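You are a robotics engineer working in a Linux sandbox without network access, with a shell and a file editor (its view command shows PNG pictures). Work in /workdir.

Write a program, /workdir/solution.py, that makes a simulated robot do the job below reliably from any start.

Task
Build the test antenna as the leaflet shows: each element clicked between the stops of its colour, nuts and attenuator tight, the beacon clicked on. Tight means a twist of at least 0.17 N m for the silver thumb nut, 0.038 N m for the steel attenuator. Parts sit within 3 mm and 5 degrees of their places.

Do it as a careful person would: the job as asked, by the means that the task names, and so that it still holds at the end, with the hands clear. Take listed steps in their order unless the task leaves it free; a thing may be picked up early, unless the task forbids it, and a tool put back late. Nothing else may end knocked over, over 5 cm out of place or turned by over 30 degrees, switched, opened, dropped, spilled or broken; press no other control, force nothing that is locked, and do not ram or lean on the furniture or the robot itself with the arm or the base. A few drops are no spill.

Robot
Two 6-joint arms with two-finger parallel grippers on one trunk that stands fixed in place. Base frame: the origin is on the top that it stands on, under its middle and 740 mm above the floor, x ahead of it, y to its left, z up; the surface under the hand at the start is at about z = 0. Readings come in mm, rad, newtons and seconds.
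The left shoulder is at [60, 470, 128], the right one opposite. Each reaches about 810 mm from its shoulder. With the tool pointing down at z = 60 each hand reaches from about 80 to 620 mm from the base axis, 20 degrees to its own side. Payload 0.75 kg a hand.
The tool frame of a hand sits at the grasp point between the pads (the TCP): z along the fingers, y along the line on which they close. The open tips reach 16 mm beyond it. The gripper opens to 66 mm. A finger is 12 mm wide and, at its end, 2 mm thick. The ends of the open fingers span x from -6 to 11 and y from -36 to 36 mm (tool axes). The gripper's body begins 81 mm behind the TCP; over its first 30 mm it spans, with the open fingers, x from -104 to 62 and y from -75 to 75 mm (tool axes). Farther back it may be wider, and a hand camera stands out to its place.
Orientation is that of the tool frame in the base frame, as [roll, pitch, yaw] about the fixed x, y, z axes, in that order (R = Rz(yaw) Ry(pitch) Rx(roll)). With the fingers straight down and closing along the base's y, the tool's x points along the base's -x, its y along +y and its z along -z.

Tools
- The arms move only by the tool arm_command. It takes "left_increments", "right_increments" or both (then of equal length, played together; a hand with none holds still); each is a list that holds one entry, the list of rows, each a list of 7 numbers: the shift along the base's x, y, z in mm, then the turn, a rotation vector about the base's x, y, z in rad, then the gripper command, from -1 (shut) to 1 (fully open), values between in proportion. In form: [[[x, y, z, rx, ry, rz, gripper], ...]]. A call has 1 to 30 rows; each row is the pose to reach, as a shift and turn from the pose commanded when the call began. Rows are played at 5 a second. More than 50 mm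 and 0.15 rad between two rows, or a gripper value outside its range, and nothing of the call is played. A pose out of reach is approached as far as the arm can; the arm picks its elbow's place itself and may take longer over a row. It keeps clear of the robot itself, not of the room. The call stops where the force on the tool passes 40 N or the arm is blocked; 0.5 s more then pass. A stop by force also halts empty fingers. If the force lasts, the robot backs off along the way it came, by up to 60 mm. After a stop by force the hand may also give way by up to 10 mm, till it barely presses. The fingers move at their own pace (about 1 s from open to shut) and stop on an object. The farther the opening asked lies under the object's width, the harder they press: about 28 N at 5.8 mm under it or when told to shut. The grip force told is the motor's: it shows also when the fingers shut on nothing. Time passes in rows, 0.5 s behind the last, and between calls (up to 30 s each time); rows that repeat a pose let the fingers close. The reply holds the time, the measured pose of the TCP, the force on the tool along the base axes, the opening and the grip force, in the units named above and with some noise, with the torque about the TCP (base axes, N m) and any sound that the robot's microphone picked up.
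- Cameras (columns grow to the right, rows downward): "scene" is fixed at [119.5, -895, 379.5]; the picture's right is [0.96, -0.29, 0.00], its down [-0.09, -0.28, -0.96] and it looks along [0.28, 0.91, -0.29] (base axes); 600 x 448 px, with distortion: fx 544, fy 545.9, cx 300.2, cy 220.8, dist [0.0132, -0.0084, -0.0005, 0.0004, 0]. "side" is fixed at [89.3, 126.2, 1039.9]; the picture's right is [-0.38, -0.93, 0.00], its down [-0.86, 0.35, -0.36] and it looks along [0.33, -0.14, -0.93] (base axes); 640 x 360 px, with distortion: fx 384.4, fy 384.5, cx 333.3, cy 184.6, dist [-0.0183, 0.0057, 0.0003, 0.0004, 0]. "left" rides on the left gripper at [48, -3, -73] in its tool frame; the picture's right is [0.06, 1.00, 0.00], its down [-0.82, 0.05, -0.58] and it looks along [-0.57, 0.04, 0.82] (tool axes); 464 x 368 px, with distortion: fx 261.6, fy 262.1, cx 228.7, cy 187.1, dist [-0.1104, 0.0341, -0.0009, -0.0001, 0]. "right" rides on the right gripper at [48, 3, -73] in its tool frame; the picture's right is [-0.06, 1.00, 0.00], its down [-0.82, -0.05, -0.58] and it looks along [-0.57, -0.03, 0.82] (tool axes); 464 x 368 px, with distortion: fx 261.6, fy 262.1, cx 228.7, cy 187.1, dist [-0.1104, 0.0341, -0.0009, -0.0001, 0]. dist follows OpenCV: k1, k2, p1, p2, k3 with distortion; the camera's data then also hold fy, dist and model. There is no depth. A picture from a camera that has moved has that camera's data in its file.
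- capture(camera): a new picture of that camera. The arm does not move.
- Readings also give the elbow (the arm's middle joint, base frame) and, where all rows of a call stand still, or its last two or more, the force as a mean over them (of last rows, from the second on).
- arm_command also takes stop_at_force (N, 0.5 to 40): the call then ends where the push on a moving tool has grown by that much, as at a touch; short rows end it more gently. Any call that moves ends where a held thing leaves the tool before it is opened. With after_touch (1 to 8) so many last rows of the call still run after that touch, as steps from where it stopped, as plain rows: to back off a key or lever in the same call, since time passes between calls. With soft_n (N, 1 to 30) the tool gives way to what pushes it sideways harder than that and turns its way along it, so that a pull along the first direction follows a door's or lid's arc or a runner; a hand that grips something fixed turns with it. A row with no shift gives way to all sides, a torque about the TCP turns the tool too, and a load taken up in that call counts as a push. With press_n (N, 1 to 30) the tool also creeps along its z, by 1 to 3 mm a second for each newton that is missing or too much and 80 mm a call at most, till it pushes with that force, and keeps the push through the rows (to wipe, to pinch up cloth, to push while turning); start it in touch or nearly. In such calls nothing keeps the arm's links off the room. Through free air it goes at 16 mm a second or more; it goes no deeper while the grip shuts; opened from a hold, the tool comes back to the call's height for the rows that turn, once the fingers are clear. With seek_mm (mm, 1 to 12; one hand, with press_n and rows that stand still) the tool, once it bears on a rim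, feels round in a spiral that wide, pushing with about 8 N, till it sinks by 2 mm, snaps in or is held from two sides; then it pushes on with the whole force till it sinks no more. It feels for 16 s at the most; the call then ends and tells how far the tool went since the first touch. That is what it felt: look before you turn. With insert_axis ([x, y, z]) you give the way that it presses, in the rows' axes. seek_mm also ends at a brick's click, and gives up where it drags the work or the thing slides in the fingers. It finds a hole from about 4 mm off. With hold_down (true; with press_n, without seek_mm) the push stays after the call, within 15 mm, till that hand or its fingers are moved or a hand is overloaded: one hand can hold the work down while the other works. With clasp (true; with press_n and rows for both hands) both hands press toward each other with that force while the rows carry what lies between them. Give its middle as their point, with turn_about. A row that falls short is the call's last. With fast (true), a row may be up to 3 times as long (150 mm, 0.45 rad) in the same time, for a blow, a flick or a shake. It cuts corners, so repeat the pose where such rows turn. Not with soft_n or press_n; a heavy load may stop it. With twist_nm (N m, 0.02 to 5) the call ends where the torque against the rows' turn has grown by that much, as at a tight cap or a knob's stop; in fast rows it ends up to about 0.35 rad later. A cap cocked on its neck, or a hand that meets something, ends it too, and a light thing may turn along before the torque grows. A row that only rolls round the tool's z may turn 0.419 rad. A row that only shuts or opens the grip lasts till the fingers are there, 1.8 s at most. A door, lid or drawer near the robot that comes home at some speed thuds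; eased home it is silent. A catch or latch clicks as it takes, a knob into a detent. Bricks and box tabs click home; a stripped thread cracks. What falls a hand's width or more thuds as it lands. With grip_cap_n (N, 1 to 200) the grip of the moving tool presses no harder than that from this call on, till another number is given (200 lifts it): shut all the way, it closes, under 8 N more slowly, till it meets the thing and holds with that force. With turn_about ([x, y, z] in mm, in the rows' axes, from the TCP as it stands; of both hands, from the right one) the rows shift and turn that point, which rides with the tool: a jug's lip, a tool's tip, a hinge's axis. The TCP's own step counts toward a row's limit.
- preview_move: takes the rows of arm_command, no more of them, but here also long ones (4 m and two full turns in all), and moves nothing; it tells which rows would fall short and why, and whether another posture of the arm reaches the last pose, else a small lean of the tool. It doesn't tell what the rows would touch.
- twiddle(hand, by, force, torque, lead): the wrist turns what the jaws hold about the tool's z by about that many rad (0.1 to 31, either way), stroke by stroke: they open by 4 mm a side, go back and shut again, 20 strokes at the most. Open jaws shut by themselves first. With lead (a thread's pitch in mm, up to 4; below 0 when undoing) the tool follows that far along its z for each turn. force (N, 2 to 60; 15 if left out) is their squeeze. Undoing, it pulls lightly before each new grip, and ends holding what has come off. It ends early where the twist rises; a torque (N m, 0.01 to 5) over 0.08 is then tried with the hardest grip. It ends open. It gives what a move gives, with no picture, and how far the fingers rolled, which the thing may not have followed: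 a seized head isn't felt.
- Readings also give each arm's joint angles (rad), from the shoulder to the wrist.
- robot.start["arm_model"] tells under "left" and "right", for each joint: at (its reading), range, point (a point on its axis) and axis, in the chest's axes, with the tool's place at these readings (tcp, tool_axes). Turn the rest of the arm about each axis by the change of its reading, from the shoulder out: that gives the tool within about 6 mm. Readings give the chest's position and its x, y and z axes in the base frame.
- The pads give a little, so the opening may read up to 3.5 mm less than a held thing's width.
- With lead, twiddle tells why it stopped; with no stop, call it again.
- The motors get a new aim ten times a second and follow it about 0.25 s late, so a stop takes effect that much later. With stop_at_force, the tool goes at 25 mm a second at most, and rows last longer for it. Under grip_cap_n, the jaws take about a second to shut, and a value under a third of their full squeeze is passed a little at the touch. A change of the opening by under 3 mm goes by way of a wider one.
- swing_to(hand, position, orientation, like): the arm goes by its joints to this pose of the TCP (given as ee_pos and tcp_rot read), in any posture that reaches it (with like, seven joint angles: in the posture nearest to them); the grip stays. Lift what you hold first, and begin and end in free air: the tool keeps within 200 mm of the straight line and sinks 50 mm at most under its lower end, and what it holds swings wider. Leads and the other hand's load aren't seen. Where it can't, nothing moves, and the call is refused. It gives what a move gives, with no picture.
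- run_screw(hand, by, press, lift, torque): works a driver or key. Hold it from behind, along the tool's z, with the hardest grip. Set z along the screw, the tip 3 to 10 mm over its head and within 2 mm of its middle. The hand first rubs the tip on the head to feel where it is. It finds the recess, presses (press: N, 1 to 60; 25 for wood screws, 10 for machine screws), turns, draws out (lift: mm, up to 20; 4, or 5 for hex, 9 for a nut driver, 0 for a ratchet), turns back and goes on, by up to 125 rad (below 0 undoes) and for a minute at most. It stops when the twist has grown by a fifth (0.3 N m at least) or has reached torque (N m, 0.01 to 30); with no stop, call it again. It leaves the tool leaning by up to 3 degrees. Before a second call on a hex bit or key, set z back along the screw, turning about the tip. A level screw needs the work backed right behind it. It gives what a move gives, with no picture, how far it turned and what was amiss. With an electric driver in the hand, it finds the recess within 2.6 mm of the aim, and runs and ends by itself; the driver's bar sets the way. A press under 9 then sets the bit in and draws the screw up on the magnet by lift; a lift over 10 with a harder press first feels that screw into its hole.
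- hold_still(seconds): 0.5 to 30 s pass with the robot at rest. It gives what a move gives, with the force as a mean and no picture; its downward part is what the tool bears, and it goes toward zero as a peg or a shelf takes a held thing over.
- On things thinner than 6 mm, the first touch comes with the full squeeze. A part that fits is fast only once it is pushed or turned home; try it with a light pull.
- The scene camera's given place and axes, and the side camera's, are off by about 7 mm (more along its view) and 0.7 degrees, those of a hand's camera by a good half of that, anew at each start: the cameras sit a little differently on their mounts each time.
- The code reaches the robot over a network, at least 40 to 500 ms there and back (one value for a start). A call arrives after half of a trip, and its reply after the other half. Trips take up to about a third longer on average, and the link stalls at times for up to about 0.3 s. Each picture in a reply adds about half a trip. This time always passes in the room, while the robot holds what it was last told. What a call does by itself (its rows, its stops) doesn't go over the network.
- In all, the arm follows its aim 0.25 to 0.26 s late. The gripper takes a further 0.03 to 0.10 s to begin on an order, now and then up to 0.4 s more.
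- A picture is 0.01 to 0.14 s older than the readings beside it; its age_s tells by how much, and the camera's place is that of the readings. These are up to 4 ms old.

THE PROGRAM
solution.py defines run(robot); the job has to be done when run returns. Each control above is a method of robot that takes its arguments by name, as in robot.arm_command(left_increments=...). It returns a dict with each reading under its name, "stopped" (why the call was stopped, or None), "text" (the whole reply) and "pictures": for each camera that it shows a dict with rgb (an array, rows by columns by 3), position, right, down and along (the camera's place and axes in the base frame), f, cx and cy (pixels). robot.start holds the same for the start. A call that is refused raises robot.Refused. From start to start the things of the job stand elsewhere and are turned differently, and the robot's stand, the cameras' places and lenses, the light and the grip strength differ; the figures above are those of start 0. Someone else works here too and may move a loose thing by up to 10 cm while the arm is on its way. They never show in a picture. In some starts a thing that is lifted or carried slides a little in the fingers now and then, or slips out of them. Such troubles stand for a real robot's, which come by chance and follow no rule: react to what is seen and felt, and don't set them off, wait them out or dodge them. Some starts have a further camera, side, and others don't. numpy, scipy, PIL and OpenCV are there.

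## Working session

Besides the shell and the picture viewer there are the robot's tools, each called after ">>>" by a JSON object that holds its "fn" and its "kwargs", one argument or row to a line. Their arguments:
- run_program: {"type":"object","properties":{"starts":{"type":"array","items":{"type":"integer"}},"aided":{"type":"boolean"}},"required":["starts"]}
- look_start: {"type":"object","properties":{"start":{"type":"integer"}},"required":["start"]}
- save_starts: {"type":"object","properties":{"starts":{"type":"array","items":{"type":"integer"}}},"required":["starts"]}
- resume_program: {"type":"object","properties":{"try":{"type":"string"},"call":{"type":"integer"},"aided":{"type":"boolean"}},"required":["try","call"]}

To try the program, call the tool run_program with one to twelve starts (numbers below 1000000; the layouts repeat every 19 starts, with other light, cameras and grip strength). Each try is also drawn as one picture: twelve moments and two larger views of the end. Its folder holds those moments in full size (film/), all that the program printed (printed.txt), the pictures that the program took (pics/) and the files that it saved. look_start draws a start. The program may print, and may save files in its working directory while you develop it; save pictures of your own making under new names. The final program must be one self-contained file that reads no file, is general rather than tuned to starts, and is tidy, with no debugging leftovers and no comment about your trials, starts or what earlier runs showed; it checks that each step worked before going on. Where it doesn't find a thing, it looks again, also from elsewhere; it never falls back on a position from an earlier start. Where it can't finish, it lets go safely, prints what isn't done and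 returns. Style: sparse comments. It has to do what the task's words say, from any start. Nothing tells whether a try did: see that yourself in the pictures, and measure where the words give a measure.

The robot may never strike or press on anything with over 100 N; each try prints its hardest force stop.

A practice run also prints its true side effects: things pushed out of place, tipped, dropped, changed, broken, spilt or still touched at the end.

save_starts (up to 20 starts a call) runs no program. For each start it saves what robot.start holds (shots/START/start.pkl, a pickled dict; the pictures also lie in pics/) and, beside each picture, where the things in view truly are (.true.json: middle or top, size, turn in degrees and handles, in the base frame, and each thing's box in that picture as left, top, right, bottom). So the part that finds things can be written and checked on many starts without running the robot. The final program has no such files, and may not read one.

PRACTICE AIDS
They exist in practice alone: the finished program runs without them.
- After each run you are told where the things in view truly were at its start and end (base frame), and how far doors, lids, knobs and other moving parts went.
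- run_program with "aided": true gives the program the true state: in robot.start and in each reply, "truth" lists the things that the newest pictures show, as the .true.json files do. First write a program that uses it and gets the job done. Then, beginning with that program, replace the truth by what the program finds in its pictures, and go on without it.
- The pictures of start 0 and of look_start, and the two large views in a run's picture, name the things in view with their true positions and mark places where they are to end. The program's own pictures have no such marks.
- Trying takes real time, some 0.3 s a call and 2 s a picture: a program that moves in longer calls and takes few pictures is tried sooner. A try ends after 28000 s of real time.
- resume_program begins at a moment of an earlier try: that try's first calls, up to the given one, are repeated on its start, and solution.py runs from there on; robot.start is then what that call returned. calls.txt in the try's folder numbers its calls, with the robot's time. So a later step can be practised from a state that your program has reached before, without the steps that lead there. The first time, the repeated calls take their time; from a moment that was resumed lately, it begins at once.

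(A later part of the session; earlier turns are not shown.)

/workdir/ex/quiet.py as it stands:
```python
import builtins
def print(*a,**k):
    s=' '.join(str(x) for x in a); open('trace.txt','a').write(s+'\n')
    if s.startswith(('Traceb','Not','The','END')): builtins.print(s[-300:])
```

```bash
cd /workdir && cat src/70_skills* src/80_job* src/90_run*
```

```text
# ---------------------------------------------------------------- handling parts

# Per screwed part: the turn (rad) that runs it home, the fingertips' height and grip for that, and the final twist.
Thread = namedtuple("Thread", "pitch turn height grip twist")
THREADS = {"nut": Thread(1.0, 38.5, 4.5, 5, 0.22), "attenuator": Thread(0.5, 24.3, 14.5, 1, 0.08)}
FULL_GRIP = 200


def rooted(T, mm, deg, about):
    """A pose's covariance in its own axes, given along the bench's axes and about a point."""
    return spread(np.array(mm), np.array(deg), inv(T) @ pose(about))


class Worker:
    def __init__(self, scene):
        self.scene = scene

    def sight(self, arm, part, mm):
        """Checks with the hand's camera that a loose part is where it was, and corrects its pose."""
        view, tilted = self.scene.look(arm, part), part.T[2, 2] < 0.999
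        deg = (0.3 + tilted, 0.3 + tilted, 0.1 + mm * (tilted or part.kind not in ROUND))
        cov = rooted(part.T, (mm, mm, 0.3 + part.started()), deg, part.middle())
        T, _, score = fit([view], part.shape, part.T, cov, (3 * mm + 3, 5, 3))
        score *= np.sqrt(complexion([view], part.shape, T))
        note("sight", view, part.shape, T, part.T, score)
        if score < 0.45 or norm(at(T, part.shape.middle) - part.middle()) > 3 * mm:
            part.lose()
            raise Trouble(f"the {part.name} is no longer where it was")
        part.T = T

    def inspect_hold(self, arm):
        """Measures how the part sits in the fingers, where it may have slid."""
        view, shape = self.scene.look(arm), arm.held.shape
        T0, pads = view.tool @ arm.hold, inv(arm.hold) @ pose(TIP - 5 * EZ)
        T, _, score = fit([view], shape, T0, spread(np.array([1.5, 0.6, 0.7]), np.array([1, 2, 0.6]), pads), (8, 4, 3))
        for slide, swing in itertools.product((0, 3, 6), (0, -10, 10)):
            start = shifted(turned(T0, rot(view.tool[:3, 1] * swing * DEG), at(T0, pads[:3, 3])), -slide * EZ)
            slid, _, other = fit([view], shape, T0, spread(np.array([2, 0.6, 4]), np.array([1, 8, 0.6]), pads), (9, 4, 3), start)
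            if other - 0.1 > score:
                T, score = slid, other - 0.1
        note("hold", view, shape, T, T0, score)
        if score < 0.35:
            raise Trouble(f"the {arm.held.name} doesn't sit right in the fingers")
        arm.hold = inv(view.tool) @ T
        view.screens.append((shape, T))
        return view

    def seize(self, part, stand, tool):
        arm, grasp = stand.arm, stand.grasp
        arm.line(backed(tool, 2), pace=6)
        arm.settle(backed(tool, 0.7), mm=(0.8, 0.8, 1.3), deg=(1.5, 1.5, 1.5))
        if norm(at(arm.tool(), TIP) - at(tool, TIP)) > 4.5:
            part.lose()
            raise Trouble(f"something is in the way of the fingers at the {part.name}")
        self.shut(arm, part, grasp, FULL_GRIP)
        note("grip", arm, tool)
        miss = at(inv(arm.tool()) @ tool, TIP) - TIP
        arm.held, arm.grasp, arm.hold = part, grasp, shifted(inv(grasp.tool), miss * [0.7, 0, 1])

    def shut(self, arm, part, grasp, force):
        arm.grip(0, grip_cap_n=force)
        if not -4.5 < arm.gap - grasp.width < 1.5:
            part.lose()
            raise Trouble(f"the fingers didn't shut on the {part.name} as they should")

    def take(self, part, pick):
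        arm, relative = pick.arm, inv(part.T) @ pick.tool
        self.scene.fly(arm, backed(pick.tool, STANDOFF), pick.opening)
        self.sight(arm, part, 3)
        arm.line(backed(part.T @ relative, 16))
        self.sight(arm, part, 1.5)
        self.seize(part, pick, part.T @ relative)
        arm.line(shifted(part.T @ relative, LIFT * EZ), pace=7)

    def release(self, arm, opening):
        arm.held.T = arm.tool() @ arm.hold
        arm.held = None
        arm.grip(opening)

    def set_down(self, place):
        arm = place.arm
        part, goal = arm.held, place.tool @ inv(place.grasp.tool)
        self.scene.fly(arm, shifted(place.tool, LIFT * EZ))
        self.inspect_hold(arm)
        tool = goal @ inv(arm.hold)
        arm.line(shifted(tool, 5 * EZ), pace=7)
        arm.line(shifted(tool, -0.5 * EZ), pace=3, touching=True)
        note("down", arm, tool)
        self.release(arm, place.opening)
        arm.line(backed(tool, STANDOFF), pace=10)
        part.T = goal
        self.sight(arm, part, 3)

    def aim(self, arm, goal):
        """The tool pose that seats the held part, from one picture of the part and of its place."""
        part, view = arm.held, self.inspect_hold(arm)
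        if part.bearer:
            shape, T0, cov = part.bearer.shape, part.bearer.T, ((1, 1, 0.4), 0.1)
        elif part.kind == "boom":
            shape, T0, cov = BENCH, HERE, (1, 0.3)
        else:
            shape, T0, cov = STUD, pose((*part.seat[:2, 3], STUD_TOP)), ((0.8, 0.8, 0.3), 0.01)
        view.screens = [solid for solid in view.screens if solid[0] not in (shape, BENCH)]
        T, _, score = fit([view], shape, T0, rooted(T0, *cov, goal[:3, 3] + part.lead * EZ), (6, 3, 3))
        note("aim", view, shape, T, T0, score)
        if score < 0.35 and part.bearer:
            part.bearer.lose()
            raise Trouble(f"the {part.bearer.name} is not in its place")
        return (T @ inv(T0) if score > 0.35 else HERE) @ goal @ inv(arm.hold)

    def lower(self, arm, seat, height, pace=3.0):
        """Lowers the tool to a height over its seat. Gives how far above that it stays."""
        arm.line(shifted(seat, height * EZ), pace=pace, touching=True)
        note("lower %.0f" % height, arm, seat)
        return (arm.tool() - seat)[2, 3] - height

    def stir(self, arm, seat, height, radius):
        """Feels for the way in, round a small circle, pressing lightly."""
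        swing = radius / STUD_Y * (arm.held.kind == "boom")
        circle = [turned(shifted(seat, [radius * np.cos(a), radius * np.sin(a), height]),
                         rot(swing * np.sin(2.5 * a) * EZ), seat[:3, 3]) for a in np.arange(10) * np.pi / 4]
        arm.play([arm.joints(T) for T in circle + [shifted(seat, height * EZ)]], touching=True)
        note("stir %.0f" % height, arm, seat)
        return (arm.tool() - seat)[2, 3] - height

    def slide_on(self, arm, seat, above):
        first = min(arm.held.lead - 7, above - 2)
        for height in np.linspace(first, -0.5, int(first / 18) + 2):
            short = self.lower(arm, seat, height, 3 if height == first else 6)
            if short > 3 and all(self.stir(arm, seat, height + max(short - 4, 0), r) > 3 for r in (1.5, 2.5)):
                return False
        return (arm.tool() - seat)[2, 3] < 3

    def click_on(self, arm, seat, above):
        self.lower(arm, seat, min(above, 2))
        for press in (4, 7, 10, 14, 18):
            arm.bear(press)
            note("bear %d" % press, arm, seat)
            short = (arm.tool() - seat)[2, 3]
            if "snap" not in arm.heard and arm.held.kind in ELEMENTS and press > 4 and short > 2.5:
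                short = self.stir(arm, seat, 0, 1.5)
            if "snap" in arm.heard or short > 6:
                break
        return "snap" in arm.heard or arm.held.was_home and short < 3

    def start_on(self, arm, seat, above):
        thread = THREADS[arm.held.kind]
        arm.held.slack, rest = thread.turn, thread.pitch * thread.turn / (2 * np.pi)
        self.lower(arm, seat, min(rest + 1.5, above), 2)
        for press in (4, 5, 7):
            if arm.bear(press) < 0.3:
                break
        note("bear %d" % press, arm, seat)
        return (arm.tool() - seat)[2, 3] < rest + 2.8

    def regrip(self, place, part, roll, pad):
        """Takes a light hold of a part on its thread, with the hand rolled so and the part that far in on the pads."""
        arm, thread = place.arm, THREADS[part.kind]
        height = part.goal()[2, 3] + thread.pitch * max(part.slack, 0) / (2 * np.pi) + thread.height + TIP[2]
        arm.roll(roll, opening=place.grasp.width + 10)
        q = arm.joints(pose((*part.T[:2, 3], height), DOWN))
        tool = arm.tool(q + ROLL * (roll - q[5])) @ pose(-pad * EX)
        arm.settle(tool, 14 * EZ, mm=(0.6, 0.35 if part.bearer else 0.6, 1.2), deg=(1, 1, 5), tries=7)
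        note("centred", arm, tool)
        self.shut(arm, part, place.grasp, thread.grip)

    def turn(self, arm, part, by, pace, press, **options):
        start = arm.q[5]
        stop = "pop" not in arm.heard and arm.roll(start - arm.side * by, pace, press, **options)
        part.slack -= abs(arm.q[5] - start)
        note("turn %.1f %s" % (part.slack, bool(stop)), arm, pose(part.T[:3, 3] + (THREADS[part.kind].height + 16) * EZ, DOWN))
        if "pop" in arm.heard:
            raise Trouble("an element came loose")
        return stop

    def run_down(self, place, part, roll):
        """One light stroke. Tells whether something stopped it."""
        arm = place.arm
        self.regrip(place, part, roll, 0)
        pace, press = (0.13, 2) if part.bearer else (0.41, 0)
        stop = self.turn(arm, part, min(WOUND + arm.side * roll, part.slack - 1), pace, press, twist_nm=0.11)
        arm.grip(place.grasp.width + 10)
        return bool(stop)

    def tighten(self, place, part, roll):
        """One hard stroke in small steps, until two readings in a row, or a very high one, show the twist."""
        arm, twist, proof = place.arm, THREADS[part.kind].twist, 0
        self.regrip(place, part, roll + 0.5 * arm.side, 1.2)
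        arm.bear(4, grip_cap_n=FULL_GRIP)
        while proof < 1.8 * twist and (proof or arm.side * (roll - arm.q[5]) < 0.7):
            if self.turn(arm, part, 0.15, 0.055, 4):
                raise Trouble(f"the fingers lost the {part.name}")
            proof = proof + arm.twist if arm.twist > twist else 0
        arm.grip(place.grasp.width + 10)
        return proof > 0

    def screw_home(self, place, part):
        """The dipole's clip lets go along the boom, so on what it bears the fingers shut only across the boom."""
        arm, side = place.arm, place.arm.side
        across = arm.joints(pose(part.T[:3, 3], DOWN))[5] % np.pi - np.pi / 2
        wound = across + side * np.pi * (abs(across + side * np.pi) < WOUND) if part.bearer else side * WOUND
        for _ in range(30):
            if (part.slack < 1.5 or self.run_down(place, part, wound)) and self.tighten(place, part, across):
                return arm.roll(arm.joints(place.tool)[5], opening=place.opening)
        part.lose()
        raise Trouble(f"the {part.name} doesn't get tight")

    def draw_back(self, place, part):
        arm, clear = place.arm, place.arm.tool()
        clear[2, 3] = place.tool[2, 3] + part.lead + 4
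        arm.play(arm.straight(arm.tool(), clear, 10) + arm.straight(clear, hover(part, place.tool), 10))

    def fasten(self, place, seat):
        """Slides, clicks or screws the held part home and draws back; if it doesn't go, with the part."""
        arm, part, arm.heard = place.arm, place.arm.held, ""
        how = self.start_on if part.kind in SCREWS else self.click_on if part.bearer else self.slide_on
        if not how(arm, seat, (arm.tool() - seat)[2, 3]):
            return self.draw_back(place, part)
        self.release(arm, place.opening)
        return self.conclude(place, part)

    def conclude(self, place, part):
        if part.kind in SCREWS:
            self.screw_home(place, part)
        part.T, part.mounted, part.was_home = part.goal(), True, True
        self.draw_back(place, part)
        self.confirm([self.scene.look(place.arm, part)], part)

    def mount(self, place):
        arm = place.arm
        part, goal = arm.held, place.tool @ inv(place.grasp.tool)
        self.scene.fly(arm, hover(part, place.tool))
        for _ in range(4):
            seat = self.aim(arm, goal)
            arm.line(shifted(seat, (part.lead + 5) * EZ), pace=7)
            arm.settle(shifted(seat, (part.lead + 3.5) * EZ), arm.hold[:3, 3], (0.5, 0.5, 2),
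                       (0.3, 1, 0.15) if part.kind == "boom" else (1, 1, 1))
            note("over", arm, seat)
            self.fasten(place, seat)
            if part.mounted:
                return
        raise Trouble(f"the {part.name} doesn't go on")

    def finish(self, part, place):
        """Takes hold of a part that already sits on its place, and fastens it."""
        arm = place.arm
        self.scene.fly(arm, hover(part, place.tool), place.opening)
        self.sight(arm, part, 1.5)
        tool = shifted(place.tool, (part.T - part.goal())[:3, 3])
        drop = (place.tool - tool)[2, 3] * EZ
        arm.line(shifted(tool, drop + (part.lead + 5) * EZ), pace=10)
        if part.kind in SCREWS:
            arm.line(tool, pace=6)
            arm.heard = ""
            return self.conclude(place, part)
        self.seize(part, place, tool)
        self.fasten(place, shifted(arm.tool(), drop))
        return part.mounted or self.mount(place)

    def confirm(self, views, part):
        goal = part.goal()
        T, _, score = fit(views, part.shape, goal, rooted(goal, (1, 1, 1), (1, 1, 1), goal[:3, 3]), (9, 5, 3))
        note("confirm", views[0], part.shape, T, goal, score)
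        if score < 0.4:
            part.lose()
            raise Trouble(f"the {part.name} is not in its place")


# ---------------------------------------------------------------- the job


PATIENCE = 12


class Job:
    def __init__(self, robot):
        self.scene = Scene(robot)
        self.parts, self.planner, self.worker = self.scene.parts, Planner(self.scene), Worker(self.scene)
        self.suspects = []

    def search(self, views, region, kinds):
        return Search(views, np.clip(region, *REGION), self.scene.solids(self.scene.arms[0])[1:-1]).find(kinds)

    def lost(self):
        return [part for part in self.parts if part.T is None]

    def survey(self, region, distance, views=()):
        """Looks a region over for the parts whose places aren't known, and closer at what is in doubt."""
        scene = self.scene
        new = scene.scan(scene.spots(np.clip(region, *REGION)), distance, views)
        for arm in scene.arms * bool(views):
            arm.calibrate([view for view in new if view.arm is arm], (6, 4, 3))
        views = [*views, *new]
        for view in views:
            view.arm.pose_view(view)
        for part in scene.loose():
            if np.all(np.clip(part.middle()[:2], *region) == part.middle()[:2]):
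                near = nearest_views(views, part.shape, part.T)
                if near and refine(near, part.kind, part.T)[0] < DOUBTFUL:
                    part.lose()
        found = self.search(views, region, [part.kind for part in self.lost()])
        for kind, score, T in sorted(found, key=lambda thing: -thing[1]):
            shape = SHAPES[kind]
            if kind == "boom":
                score, T = refine(scene.scan(at(T, box(range(-180, 181, 60), 8, (15,))), 220, most=4), kind, T)
            elif score < 0.72 or T[2, 2] < 0.999:
                middle = at(T, shape.middle)
                close = scene.scan(middle + box(18, 18, (0, 14)), 170, most=3) + nearest_views(views, shape, T)
                _, score, T = (self.search(close, middle[:2] + [[-28], [28]], [kind]) + [(kind, 0, T)])[0]
            note("found %s %.2f" % (kind, score), T)
            if score > 0.5:
                next(part for part in self.lost() if part.kind == kind).T = T

    def look_in_place(self, part):
        goal, shape = part.goal(), part.shape
        views = self.scene.scan(at(goal, shape.middle) + box(16, 16, (5, part.lead + 10)), 170, most=3)
        for height in np.arange(0, (part.lead + 3) * bool(views), 3):
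            start = shifted(goal, height * EZ)
            T, _, score = fit(views, shape, start, spread(2, 3), (8, 4, 3))
            yield score * np.sqrt(complexion(views, shape, T)), T

    def seek(self, part):
        if part.last_seen is not None and norm((part.last_seen - part.goal()[:3, 3])[:2]) < 30:
            score, T = max(self.look_in_place(part), key=lambda option: option[0], default=(0, None))
            note("in place %.2f" % score, T)
            part.T = T if score > 0.5 else None
        if part.T is None and part.last_seen is not None:
            self.survey(part.last_seen[:2] + [[-125], [125]], 220)
        for distance in (280, 220):
            if part.T is None:
                self.survey(REGION, distance)
        if part.T is None:
            raise Trouble(f"the {part.name} is nowhere to be seen")

    def carry(self, part, route):
        note("carry %s %s" % (part.kind, route.mounts), route)
        self.worker.take(part, route.pick)
        (self.worker.mount if route.mounts else self.worker.set_down)(route.place)

    def move_aside(self, part):
        route = self.planner.relay(part, list(self.planner.picks(part)))
        if route.pick:
            self.carry(part, route)
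        return bool(route.pick)

    def hemmed_in(self, part):
        """Whether the antenna will be in the way of taking a part up when its turn comes."""
        if part.mounted or part.T is None or np.any(abs(part.middle()[:2] - [BASE_X, 0]) > [110, 260]):
            return False
        now, then = [cheapest(itertools.islice(self.planner.picks(part, more), 12), NO_STANCE).cost
                     for more in ([], self.planner.antenna(part))]
        return then > now + 2

    def advance(self, part):
        """Takes one step toward having a part mounted."""
        if part.T is None:
            return self.seek(part)
        place = cheapest(self.planner.mounts(part), None) if part.started() else NO_STANCE
        if place.arm:
            return self.worker.finish(part, place)
        if part.kind == "boom":
            for other in filter(self.hemmed_in, self.parts[self.parts.index(part) + 1:]):
                self.move_aside(other)
        route = self.planner.route(part, self.planner.picks(part))
        if route.pick:
            return self.carry(part, route)
        loose = [other for other in self.scene.loose() if other is not part]
        for other in sorted(loose, key=lambda p: apart(p.shape, p.T, part.shape, part.T)):
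            if apart(other.shape, other.T, part.shape, part.T) < FAR and self.move_aside(other):
                return None
        part.lose()
        raise Trouble(f"no hand can take the {part.name}")

    def recover(self):
        """Sets down what a hand still holds, and draws the hand back."""
        for arm in self.scene.arms:
            part = arm.held
            if part and arm.gap > 6:
                with reporting():
                    self.scene.rise(arm)
                    part.T = arm.tool() @ arm.hold
                    route = self.planner.relay(part, [Stance(0, arm, arm.grasp, None, None)])
                    if route.place:
                        self.worker.set_down(route.place)
            if arm.held:
                self.worker.release(arm, arm.grasp.width + 12)
                part.lose()
            elif not arm.opening:
                arm.grip(max(arm.gap + 10, 30))
            if not arm.parked:
                self.scene.rise(arm)

    def mind_pops(self):
        """While fewer clicks hold than parts are clicked on, takes one near the pop as loose, to be pressed home again."""
        arms = self.scene.arms
        clicked = [part for part in self.parts if part.mounted and part.bearer and part.kind not in SCREWS]
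        for arm in arms:
            while arm.pops:
                tip = at(arm.tool(arm.pops.pop()), TIP)
                self.suspects[:0] = sorted(clicked, key=lambda part: norm((part.middle() - tip)[:2]) // 10)[:3]
        missing = len(clicked) - sum(arm.clicks for arm in arms)
        if missing > 0 and self.suspects:
            self.suspects.pop(0).mounted = False
        else:
            arms[0].clicks += max(missing, 0)
            self.suspects = []

    def undone(self):
        return [part for part in self.parts if not part.mounted]

    def begin(self):
        """Finds the bench and the parts. Of two like parts, the one further left is for the left stud."""
        self.survey(REGION, 280, self.scene.calibrate())
        if self.lost():
            self.survey(REGION, 230)
        for a, b in zip(self.parts, self.parts[1:]):
            if a.kind == b.kind and b.T is not None and a.T is not None and a.T[1, 3] < b.T[1, 3]:
                a.T, b.T = b.T, a.T

    def build(self):
        self.begin()
        steps = dict.fromkeys(self.parts, 0)
        while self.undone() and max(steps.values()) < PATIENCE:
            part = self.undone()[0]
            steps[part] += 1
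            try:
                self.advance(part)
            except Trouble as trouble:
                print("Trouble:", trouble)
                with reporting():
                    self.recover()
            self.mind_pops()

    def leave(self):
        for arm in self.scene.arms:
            if not arm.parked:
                self.scene.park(arm)


def run(robot):
    job = Job(robot)
    for stage in (job.build, job.leave):
        with reporting():
            stage()
    print("Not done: " + ", ".join(part.name for part in job.undone()) if job.undone() else "The antenna is built.")
```

```bash
cd /workdir && cat src/40_arm.py; cat bd.sh; cat lg.py
```

```text
# ---------------------------------------------------------------- an arm

UPPER, FORE, HAND = np.array([59.5, 0, 300.0]), 300.0, 199.9
LOWEST = np.array([-2.9, -1.2, 0.42, -1.5, 0.35, -2.98])
HIGHEST = np.array([2.9, 1.19, 2.7, 1.5, 2.13, 2.98])
JITTER = np.array([0.11, 0.17, 0.24, 0.14, 0.21, 0.24]) * DEG
SHOULDER, ROLL = np.eye(6)[[1, 5]]
EASING = np.repeat([[a, 1, 0, a, b, 0] for a, b in ((0.8, 0.8), (-0.8, 0.8), (-0.8, -0.8), (0.8, -0.8), (0, 0))], 2, 0)
OPEN, GIVE = 66.0, 0.15 * DEG


class Trouble(Exception):
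    pass


@contextlib.contextmanager
def reporting():
    try:
        yield
    except Trouble as trouble:
        print("Trouble:", trouble)


class Arm:
    """Kinematics, calibrated from the hand's pictures, and moves that allow for the joints' friction.

    cal holds the offsets of the joints, of the camera on its mount, and of the arm's foot on the bench."""

    def __init__(self, robot, name):
        self.robot, self.name = robot, name
        self.side = 1 if name == "left" else -1
        self.shoulder = np.add(robot.start["arm_model"][name]["point"][1], robot.start["chest position"])
        self.heard, self.clicks, self.pops = "", 0, []
        self.read(robot.start)
        picture = robot.start["pictures"][name]
        axes = np.c_[picture["right"], picture["down"], picture["along"]]
        self.given_mount = step(unstep(inv(self.chain(self.q)[2]) @ pose(picture["position"], axes)))
        self.adopt(np.zeros(18))
        self.info = np.diag(np.r_[np.array([1, 1, 1, 3, 3, 3]) * DEG, [5] * 3, [0.5 * DEG] * 3,
                                  40, 200, 5, [0.5 * DEG] * 2, 3 * DEG] ** -2)
        self.white = np.full(3, 185.0)
        self.trim = np.zeros(12)
        self.doubt = np.diag(np.tile(JITTER, 3) ** 2 / 4)
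        self.restart(8.0)
        self.opening = OPEN
        self.held, self.grasp, self.hold, self.parked = None, None, None, False

    def adopt(self, cal):
        self.cal = cal
        self.mount = self.given_mount @ step(cal[6:12])
        self.foot = pose(self.shoulder) @ step(cal[12:]) @ pose(-self.shoulder)
        behind = (SIDE_WALL - 70 - at(self.foot, self.shoulder)[1]) / UPPER[2]
        self.lowest = np.where(SHOULDER, np.clip(-behind, -0.7, -0.18), LOWEST)

    def read(self, reply):
        self.reply = reply
        R = Rotation.from_euler("xyz", reply[self.name + "_tcp_rot"]).as_matrix()
        self.q = self.angles(pose(reply[self.name + "_ee_pos"], R))
        self.gap = reply[self.name + "_finger_gap"]
        self.twist = -R[:, 2] @ reply[self.name + "_moment"]
        self.listen(reply)

    def listen(self, reply):
        sound = str(reply.get("heard") or "")
        self.heard += sound
        self.clicks += sound.count("snap") - sound.count("pop")
        self.pops += [self.q] * sound.count("pop")
        return reply

    def chain(self, q):
        """Points on the joints' axes, the axes, and the tool's pose, as the robot reckons them."""
        s, q = -self.side, q / DEG
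        R1 = rz(s * q[0]) @ ry(q[1])
        R2 = R1 @ ry(q[2])
        R4 = R2 @ rz(s * q[3]) @ ry(q[4])
        elbow = self.shoulder + R1 @ UPPER
        wrist = elbow + FORE * R2[:, 2]
        return (np.array([self.shoulder, self.shoulder, elbow, wrist, wrist, wrist]),
                np.array([s * EZ, R1[:, 1], R1[:, 1], s * R2[:, 2], R4[:, 1], s * R4[:, 2]]),
                pose(wrist + HAND * R4[:, 2], R4 @ rz(s * q[5])))

    def angles(self, T):
        s, upper, bend = -self.side, norm(UPPER), np.arctan2(UPPER[0], UPPER[2])
        w = T[:3, 3] - HAND * T[:3, 2] - self.shoulder
        waist = np.arctan2(w[1], w[0])
        e = np.arccos(np.clip((w @ w - upper ** 2 - FORE ** 2) / (2 * upper * FORE), -1, 1))
        lean = np.arctan2(np.hypot(w[0], w[1]), w[2]) - np.arctan2(FORE * np.sin(e), upper + FORE * np.cos(e))
        M = (rot(waist * EZ) @ rot((lean + e) * EY)).T @ T[:3, :3]
        return np.array([s * waist, lean - bend, e + bend, s * np.arctan2(M[1, 2], M[0, 2]),
                         np.arccos(np.clip(M[2, 2], -1, 1)), s * np.arctan2(M[2, 1], -M[2, 0])])

    def tool(self, q=None):
        return self.foot @ self.chain((self.q if q is None else q) + self.cal[:6])[2]

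    def joints(self, T):
        return self.angles(inv(self.foot) @ T) - self.cal[:6]

    def reaches(self, T):
        q = self.joints(T)
        return bool(np.all((self.lowest < q) & (q < HIGHEST)))

    def jacobian(self, point, q=None):
        origins, axes, _ = self.chain((self.q if q is None else q) + self.cal[:6])
        axes = axes @ self.foot[:3, :3].T
        return np.r_[np.cross(axes, point - at(self.foot, origins)).T, axes.T]

    # ---- moves

    def lag(self, q):
        """The middle and half width of the band within which a command leaves each joint at rest."""
        origins, axes, T = self.chain(q)
        load = np.zeros(6)
        for kg, middle, n in ((0.8, 0.3 * origins[1] + 0.7 * origins[2], 2),
                              (0.85, 0.4 * origins[2] + 0.6 * origins[3], 3), (0.9, at(T, [-12, 0, -125]), 5)):
            load[:n] -= 9.81e-3 * kg * np.cross(axes[:n], middle - origins[:n])[:, 2]
        band = DEG * ([0.16, 0.53, 0.03, 0.15, 0.23, 0.25] + abs(load) * [0, 0.08, 0.13, 0.25, 0.4, 0])
        return self.trim[:6] - GIVE * load, np.clip(band + self.trim[6:], 0.5 * band, 2 * band)

    def aim(self, q, push, press=0.0):
        """The command for joint angles q, each pushed toward an edge of its band, and bearing down by press (N)."""
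        middle, band = self.lag(q)
        if press:
            middle = middle - GIVE * press * self.jacobian(self.tool(q)[:3, 3], q)[2] / 1000
        return self.chain(q + middle + band * push)[2]

    def restart(self, mm=2.0):
        self.command = shifted(self.aim(self.q, 0), -3 * EZ)
        self.doubt[12:] = self.doubt[:, 12:] = 0
        self.doubt[12:, 12:] = spread(mm, mm / 4)

    def learn(self, before, push):
        """A Kalman update of the bands and of the commanded pose, from where the joints came to rest."""
        moved = self.q - before
        far = min(abs(moved[:5]).max(), 0.5)
        way = np.sign(push) * (abs(push) > 0.75) * (abs(moved) > 0.1 * DEG)
        middle, band = self.lag(self.q)
        rest = self.q + middle + way * band
        T = self.chain(rest)[2]
        back = np.linalg.pinv(self.jacobian(self.tool(rest)[:3, 3], rest))
        miss = back @ np.r_[self.command[:3, 3] - T[:3, 3], rotvec(self.command @ inv(T))]
        miss -= np.clip(miss, -0.8 * band, 0.8 * band) * (way == 0)
        self.doubt += np.diag(np.r_[(0.01 + 0.5 * far) * JITTER ** 2, 0.05 * far * JITTER ** 2, np.zeros(6)])
        H = np.c_[np.eye(6), np.diag(way), back[:, :3], back[:, 3:] @ T[:3, :3]][miss != 0]
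        noise = np.diag((JITTER ** 2 * (1 + 2 * far + (way == 0)))[miss != 0])
        gain = self.doubt @ H.T @ np.linalg.inv(H @ self.doubt @ H.T + noise)
        x = gain @ miss[miss != 0]
        self.doubt -= gain @ H @ self.doubt
        self.trim += x[:12]
        self.command = shifted(self.command @ pose(R=rot(-x[15:])), -x[12:15])

    def row(self, T, before=np.zeros(7)):
        turn = rotvec(T @ inv(self.command))
        turn = min(turn, turn - 2 * np.pi * unit(turn), key=lambda v: norm(v - before[3:6]))
        return np.r_[T[:3, 3] - self.command[:3, 3], turn, np.clip(2 * self.opening / OPEN - 1, -1, 1)].tolist()

    def send(self, rows, last, **options):
        try:
            self.read(self.robot.arm_command(**{self.name + "_increments": [rows]}, **options))
        except self.robot.Refused as refusal:
            raise Trouble(refusal) from refusal
        self.command = last
        return self.reply["stopped"]

    def play(self, path, opening=None, push=None, touching=False, press=0.0, **options):
        """Plays joint angles row by row, leaving idle joints to their friction. Tells of a stop while touching."""
        self.opening = self.opening if opening is None else opening
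        before, q, way, aim, rows = self.q, self.q, np.zeros(6), self.command, []
        stride = 3 if options.get("fast") else 1
        for i, goal in enumerate(path):
            goal = np.clip(goal, self.lowest - 0.08, HIGHEST + 0.04)
            way = np.clip(way + (goal - q) / (0.1 * DEG), -1, 1) if push is None else np.resize(push, (i + 1, 6))[i]
            new = self.aim(goal, way, press)
            shift, turn = new[:3, 3] - aim[:3, 3], rotvec(new @ inv(aim))
            n = int(max(norm(shift) / 49, norm(turn) / 0.145) / stride) + 1
            rows += [pose(aim[:3, 3] + shift * k / n, rot(turn * k / n) @ aim[:3, :3]) for k in range(1, n + 1)]
            q, aim = goal, new
        while rows:
            steps = []
            while rows and len(steps) < 30 and (not steps or norm(steps[-1][3:6]) < 1.7 + stride):
                T = rows.pop(0)
                steps.append(self.row(T, *steps[-1:]))
            stop = self.send(steps, T, **options)
            if stop:
                self.read(self.robot.hold_still(seconds=0.5))
                self.restart()
                if not touching or self.held and "left the tool" in stop:
                    raise Trouble(stop)
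                return stop
        if not touching:
            if norm((self.tool() - self.tool(q))[:3, 3]) > 15:
                self.restart(8.0)
                raise Trouble("the hand fell short of its aim")
            self.learn(before, way)
        return None

    def between(self, a, b, pace=35.0):
        """Joint angles from a to b, at most pace mm apart."""
        T = [self.tool(a + (b - a) * t) for t in np.linspace(0, 1, 4)]
        n = 3 * max(max(norm(v[:3, 3] - u[:3, 3]) / pace, norm(rotvec(v @ inv(u))) / 0.125) for u, v in zip(T, T[1:]))
        return list(np.linspace(a, b, int(n) + 2)[1:])

    def straight(self, A, B, pace=20.0):
        shift, turn = B[:3, 3] - A[:3, 3], rotvec(B @ inv(A))
        n = int(max(norm(shift) / pace, norm(turn) / 0.125)) + 1
        return [self.joints(pose(A[:3, 3] + shift * k / n, rot(turn * k / n) @ A[:3, :3])) for k in range(1, n + 1)]

    def line(self, T, pace=20.0, **options):
        return self.play(self.straight(self.tool(), T, pace), **options)

    def grip(self, opening, **options):
        """Takes the strain off the joints, then moves the fingers."""
        slack = self.aim(self.q, 0)
        first, self.opening = self.row(slack), opening
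        if self.send([first, self.row(slack), self.row(slack)], slack, **options):
            self.restart()

    def roll(self, to, pace=0.41, press=0.0, **options):
        path = np.linspace(self.q, self.q + ROLL * (to - self.q[5]), int(abs(to - self.q[5]) / pace) + 2)
        push = ROLL * np.sign(to - self.q[5]) + SHOULDER * bool(press)
        return self.play([path[0], *path] if press else path[1:], push=push, touching=not self.opening, press=press,
                         fast=pace > 0.14, **options)

    def bear(self, press, **options):
        """Bears down, easing the joints each way in turn so that a chamfer can guide the hand. Gives how far it sank."""
        top = self.tool()[2, 3]
        self.play([self.q] * len(EASING), push=EASING, press=press, touching=True, **options)
        return top - self.tool()[2, 3]

    def settle(self, T, point=TIP, mm=(0.5, 0.5, 1.2), deg=(1, 1, 1), tries=5, **options):
        """Corrects until a point of the tool is where the pose T has it, with as few joints as will do."""
        tolerance = np.r_[mm, np.array(deg) * DEG]
        for attempt in range(tries + 1):
            now = self.tool()
            error = np.r_[at(T, point) - at(now, point), rotvec(T @ inv(now))] / tolerance
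            if abs(error).max() < 1 or attempt == tries:
                return abs(error).max()
            J = self.jacobian(at(now, point)) / tolerance[:, None]
            middle, band = self.lag(self.q)
            was, choices = (self.angles(self.command) - self.q - middle) / band, []
            for free in list(itertools.product((1, 0), repeat=6))[:-1]:
                dq = np.linalg.lstsq(J * free, error, rcond=None)[0] * free
                push = np.where(dq == 0, was, np.sign(dq) * np.clip(np.sign(dq) * was, 0.8, 2))
                stir = abs(dq + (push - was) * band) @ [500, 500, 400, 215, 215, 60]
                choices.append((stir + 0.1 * sum(free) + 8 * np.sum((J @ dq - error) ** 4), *dq, *push))
            dq, push = np.reshape(min(choices)[1:], (2, 6))
            self.play([self.q + dq], push=push, **options)

    # ---- pictures

    def look(self):
        picture = self.listen(self.robot.capture(camera=self.name))["pictures"][self.name]
        view = View(picture, None, self.white)
        view.q, view.gap = self.q, self.gap
        self.pose_view(view)
        return view

    def pose_view(self, view, margin=3):
        view.tool = self.tool(view.q)
        view.T = view.tool @ self.mount
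        view.free[3:-3, 3:-3] = 1
        for s, solid in itertools.product((-1, 1), JAW_SLICES):
            uv = view.pixel(at(view.tool, (solid + [0, view.gap / 2, 0]) * [1, s, 1]))
            outline = cv2.convexHull(uv.round().astype(np.int32))
            cv2.fillConvexPoly(view.free, outline, 0)
            cv2.polylines(view.free, [outline], True, 0, 2 * margin)

    def camera_jacobian(self, view):
        ahead = np.kron(np.eye(2), view.T[:3, :3].T)
        foot = adjoint(inv(view.T) @ self.foot @ pose(self.shoulder))
        return np.c_[ahead @ self.jacobian(view.T[:3, 3], view.q), np.eye(6), foot]

    def calibrate(self, views, reaches, fingers=False):
        """Refines cal so that the bench, and the fingers if asked, fit the edges in the views."""
        start = self.cal
        for reach in reaches:
            terms = []
            for view in views:
                J = self.camera_jacobian(view)
                terms.append((view.match(BENCH, np.eye(4), reach), -adjoint(view.T), J))
                if fingers:
                    view.free[3:-3, 3:-3] = 1
                    for s, shape in FINGERS.items():
                        T = pose([0, s * view.gap / 2, 0])
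                        m = view.match(shape, view.tool @ T, 2 * reach - 3)
                        m["weight"] *= m["rim"] & (shape.points[m["index"], 2] > -28)
                        terms.append((m, -adjoint(inv(T) @ self.mount), np.eye(6, 18, 6)))
            x = np.zeros(18)
            for sigma in np.geomspace(reach / 2, max(0.6, reach / 8), 5):
                info, pull = self.info.copy(), self.info @ (start - self.cal - x)
                for m, A, J in terms:
                    G = m["J"] @ A
                    r, w = assign(m, G @ (J @ x), sigma)
                    H = G.T * w @ G / sigma ** 2
                    damped = J.T @ np.linalg.inv(np.eye(6) + H @ spread(0.25, 0.06))
                    info += damped @ H @ J
                    pull += damped @ (G.T @ (w * r)) / sigma ** 2
                x += np.linalg.solve(info, pull)
            self.adopt(self.cal + x)
            for view in views:
                self.pose_view(view, max(3, int(reach)))
        self.info = info

    def locate(self, views):
        """Finds the bench with no first guess: lays what is green in the views over its plan, then calibrates."""
        plan = np.zeros((300, 400), "f4")
        for solid, material in zip(BENCH.solids, BENCH.material):
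            corners = cv2.convexHull((solid[:, 1::-1] / 4 + [200, 50]).round().astype(np.int32))
            cv2.fillConvexPoly(plan, corners, float(MATERIALS[material] in ("board", "mat")))
        rays, green, raw = [], [], []
        for view in views:
            self.pose_view(view, 25)
            v, u = np.nonzero(view.free[::9, ::9])
            raw.append(cv2.blur(view.raw, (5, 5))[9 * v, 9 * u] + 5.0)
            green.append(np.log(raw[-1]) @ [-1, 2, -1])
            rays.append(view.rays(9 * np.c_[u, v]) @ view.T[:3, :3])
        raw, green = np.concatenate(raw), np.concatenate(green)
        green = np.clip((green - np.median(green[abs(green - 0.04) < 0.12]) - 0.06) / 0.12, 0, 1)
        scale = np.diag(self.info) ** -0.5

        def floor(z):
            self.adopt(z * scale)
            points = []
            for view, d in zip(views, rays):
                C = self.tool(view.q) @ self.mount
                d = d @ C[:3, :3].T
                points.append(C[:3, 3] + d * ((6 - C[2, 3]) / np.minimum(d[:, 2], -0.05))[:, None])
            return np.concatenate(points)

        def misfit(z, soft):
            return sample(soft, floor(z)[:, 1::-1] / 4 + [200, 50]) - green

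        def descend(z, blurs):
            for blur in blurs:
                soft = cv2.GaussianBlur(plan, (0, 0), blur / 4)
                for _ in range(3):
                    J = np.stack([(misfit(z + e, soft) - misfit(z - e, soft)) / (2 * e.max())
                                  for e in np.diag(np.minimum(0.3, 3 / scale))], 1)
                    z = z - np.linalg.solve(J.T @ J + np.eye(18), J.T @ misfit(z, soft) + z)
            return np.sum(misfit(z, soft) ** 2) + z @ z, tuple(z)

        rough = min(descend(np.eye(18)[13] * y / scale, (25,)) for y in (-150, -50, 50, 150))[1]
        P = floor(np.array(descend(np.array(rough), (14, 7))[1]))
        board = (green > 0.9) & (abs(P[:, 0] - 355) < 115) & (abs(P[:, 1]) < 365)
        if board.sum() < 100:
            raise Trouble("the bench is not in sight")
        raw = raw[board] - 5
        self.white = np.median(raw / raw[:, 1:2], axis=0) * np.median(raw[:, 1]) / [0.545, 0.65, 0.591]
        for view in views:
            view.balance(self.white)
            self.pose_view(view, 20)
        self.calibrate(views, (20, 12, 8, 5, 3), fingers=True)


#!/bin/bash
cd /workdir; (cat src/*.py; echo "RESUME='$1'"; cat ex/dbg.py; cat ex/quiet.py) > solution.py; python3 -c "import solution"
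import pickle,sys,glob,numpy as np
np.set_printoptions(precision=1,suppress=True)
L=pickle.load(open(glob.glob(f'/workdir/runs/{sys.argv[1]}*/log.pkl')[0],'rb')); n0=int(sys.argv[4]) if len(sys.argv)>4 else 0; A='left'
for i,(n,k,r) in enumerate(L):
    if n=='arm_command': A='left' if 'left_increments' in k else 'right'
    if not int(sys.argv[2])<=i+1+n0<=int(sys.argv[3]): continue
    if n=='capture': print(i+1+n0,'pic'); continue
    rows=np.array(k[A+'_increments'][0]) if n=='arm_command' else np.zeros((1,7))
    ex={a:str(v)[:70] for a,v in r.items() if a not in('text','truth','time_s','chest position','chest axes') and not a.startswith(('left_','right_','stopped in')) and 'allow a turn' not in a and v}
    print(i+1+n0,'%.1f'%r['time_s'],A[0],len(rows),rows[-1,:3],'%.0f°'%np.degrees(np.linalg.norm(rows[-1,3:6])),'|',*r[A+'_ee_pos'],'F',*[round(x) for x in r[A+'_contact_force']],'M',r[A+'_moment'][2],'g',r[A+'_finger_gap'],r[A+'_grasp_force'],[a[:50]+v for a,v in ex.items()] or '')
```

```bash
cd /workdir && cat runs/042_start230/printed.txt | cut -c1-200 | tail -20; grep -n "carry attenuator" runs/042_start230/trace.txt; n=$(grep -n "carry attenuator" runs/042_start230/trace.txt | head -1 | cut -d: -f1); tail -n +$n runs/042_start230/trace.txt | cut -c1-190 | head -120
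```

```text
Not done: white element, attenuator, beacon
END real 3236 calls 848 t1630 cpu 544
257:594 t1006 carry attenuator True right p0 c1.8/1.1 o18 [453.  60.  18.] [368. 102. 130.]
594 t1006 carry attenuator True right p0 c1.8/1.1 o18 [453.  60.  18.] [368. 102. 130.]
  597 sight 0.62 0.2,-0.0,0.1 r -0.0,-0.1,-0.0
  599 sight 0.66 0.3,-0.0,-0.0 r 0.1,0.1,-0.0
  602 grip 0.1,-0.6,-1.5 F 7,7,1 M-0.00 q-2.35 g 12.3 snap
  605 hold 0.84 -0.3,-0.1,-0.6 r 0.2,-0.6,-0.0
  605 aim 0.88 0.3,0.2,0.3 r 0.0,-0.1,0.1
  609 over -0.2,-0.5,9.6 F -9,-14,-5 M0.02 q-2.18 g 12.3 snap
   HEARD 610 pop
  610 lower 3 -0.6,0.0,2.3 F 12,16,3 M0.01 q-2.18 g 12.3 pop
  611 bear 4 -0.6,0.0,2.1 F -8,-13,-0 M0.03 q-2.18 g 12.3 pop
  620 centred -1.0,-1.1,-1.5 F -8,-11,-5 M-0.01 q-0.61 g 23.5 pop
  621 turn 24.3 False -1.1,-1.4,-2.1 F 0,0,0 M-0.03 q-0.61 g 13.6 pop
Trouble: an element came loose
  625 sight 0.77 -0.0,0.1,0.3 r 0.0,-0.5,0.2
  629 grip 0.6,0.7,1.6 F 4,4,3 M-0.02 q-2.17 g 20.8 popsnap
  630 lower 0 0.1,-0.2,0.4 F -2,-3,-0 M0.01 q-2.17 g 20.8 
  631 bear 4 0.0,-0.1,0.2 F 2,2,9 M-0.03 q-2.17 g 20.8 
  632 bear 7 0.0,-0.1,0.2 F -8,-14,2 M-0.02 q-2.17 g 20.8 
  633 bear 10 0.0,-0.2,0.2 F -7,-11,6 M-0.01 q-2.17 g 20.8 
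  634 bear 14 0.1,-0.1,0.1 F 6,8,17 M-0.01 q-2.17 g 20.8 
  635 bear 18 -0.0,-0.1,0.1 F -4,-8,10 M0.01 q-2.17 g 20.8 
  638 confirm 0.81 0.1,0.6,0.6 r 0.2,-0.5,0.4
  640 sight 0.57 0.3,-0.0,-0.2 r 0.0,0.1,0.0
  646 centred -0.6,-0.3,0.9 F -6,-8,-5 M0.01 q-0.61 g 23.5 
  649 turn 20.9 False -0.4,-0.4,-6.5 F -6,-7,-0 M-0.06 q2.80 g 13.4 
  654 centred 0.1,0.1,0.9 F 11,17,4 M-0.06 q-0.61 g 23.6 
  657 turn 17.5 False 0.1,0.8,-13.7 F -0,0,0 M-0.03 q2.80 g 13.7 
  666 centred -0.6,-0.9,1.1 F -8,-13,-4 M-0.01 q-0.61 g 23.9 
  669 turn 14.1 False 0.2,-0.2,-7.4 F 1,2,3 M0.01 q2.79 g 13.7 
  678 centred 0.1,0.3,-0.6 F 7,11,4 M0.01 q-0.62 g 23.3 
   HEARD 681 pop
  681 turn 10.7 False 0.2,-0.6,-18.4 F -1,-2,-1 M-0.04 q2.79 g 12.9 pop
Trouble: an element came loose
  686 sight 0.79 0.2,0.4,0.6 r 0.0,-0.4,-1.6
  692 grip -0.2,-0.1,1.7 F 5,9,0 M0.01 q-2.17 g 21.0 popsnap
  693 lower 1 0.0,0.0,0.6 F 4,6,-0 M0.05 q-2.17 g 21.0 
  694 bear 4 0.1,0.1,0.5 F 5,7,14 M0.04 q-2.17 g 21.0 
  695 bear 7 0.1,0.1,0.5 F 2,2,12 M0.05 q-2.17 g 21.0 
  696 bear 10 0.1,0.1,0.5 F -4,-6,8 M-0.00 q-2.17 g 21.0 
  697 bear 14 0.1,0.2,0.4 F 1,3,16 M0.01 q-2.17 g 21.0 
  698 bear 18 0.1,0.1,0.4 F 4,6,21 M-0.03 q-2.17 g 21.0 
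  701 confirm 0.84 0.2,0.6,0.4 r 0.2,-0.6,-1.2
  703 sight 0.61 0.2,0.3,-1.1 r 0.0,0.1,0.0
  713 centred -0.3,-0.5,0.7 F -3,-4,-3 M0.01 q-0.61 g 23.6 
   STOP 715 stopped in row 6 (right hand): the held thing left the tool; the commanded pose is now the measured one
  716 turn 10.2 True -0.1,-0.7,-2.7 F -9,-12,-1 M0.03 q-0.17 g 13.2 
  725 centred -0.3,0.3,2.6 F -6,-10,-5 M0.02 q-1.11 g 23.1 
  728 turn 10.1 False -0.8,1.5,1.5 F -9,-12,2 M-0.02 q-0.97 g 12.0 
  729 turn 9.9 False -0.4,1.6,1.5 F -8,-12,1 M-0.03 q-0.81 g 12.0 
  730 turn 9.8 False -0.2,2.0,1.3 F 7,10,18 M-0.03 q-0.66 g 12.0 
  731 turn 9.6 False 0.1,1.9,1.2 F 6,7,18 M-0.03 q-0.51 g 12.0 
  732 turn 9.5 False 0.6,1.8,1.3 F -1,-3,9 M0.00 q-0.36 g 12.0 
  733 turn 9.3 False 0.8,1.7,1.3 F 2,3,14 M-0.01 q-0.21 g 12.0 
  734 turn 9.2 False 1.0,1.5,1.3 F -8,-13,2 M-0.04 q-0.06 g 12.0 
  735 turn 9.0 False 1.1,1.5,1.3 F 7,10,19 M-0.01 q0.09 g 12.0 
  741 centred -0.2,-0.3,0.9 F -7,-10,-5 M0.03 q-0.61 g 23.4 
  744 turn 5.6 False -0.3,-0.2,-15.3 F -5,-8,0 M0.01 q2.79 g 13.4 
   HEARD 746 pop
  749 centred -0.5,0.2,0.8 F 4,8,4 M0.01 q-0.61 g 23.5 pop
Trouble: the fingers didn't shut on the attenuator as they should
  754 sight 0.12 0.2,-0.3,-2.5 r -0.0,0.3,0.1
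Trouble: the white element is no longer where it was
  759 in place 0.11 [363. 103.  88.] T3
  772 found white 0.75 [377. 103.  56.] T133
  776 found attenuator 0.36 [419. 102.   9.] T23
Trouble: no hand can take the white element
  780 in place 0.14 [362. 102.  89.] T5
  796 found white 0.67 [377. 103.  56.] T133
  800 found attenuator 0.00 [398. 108.  23.] T114
Trouble: no hand can take the white element
  805 in place 0.19 [369. 102.  81.] T5
  818 found white 0.67 [377. 103.  55.] T133
  823 found attenuator 0.44 [399. 101.  23.] T105
Trouble: no hand can take the white element
  828 in place 0.15 [367. 105.  91.] T7
  842 found white 0.67 [377. 103.  56.] T133
  846 found attenuator 0.00 [399. 106.  26.] T113
Trouble: no hand can take the white element
Not done: white element, attenuator, beacon
END real 3236 calls 848 t1630 cpu 544
```

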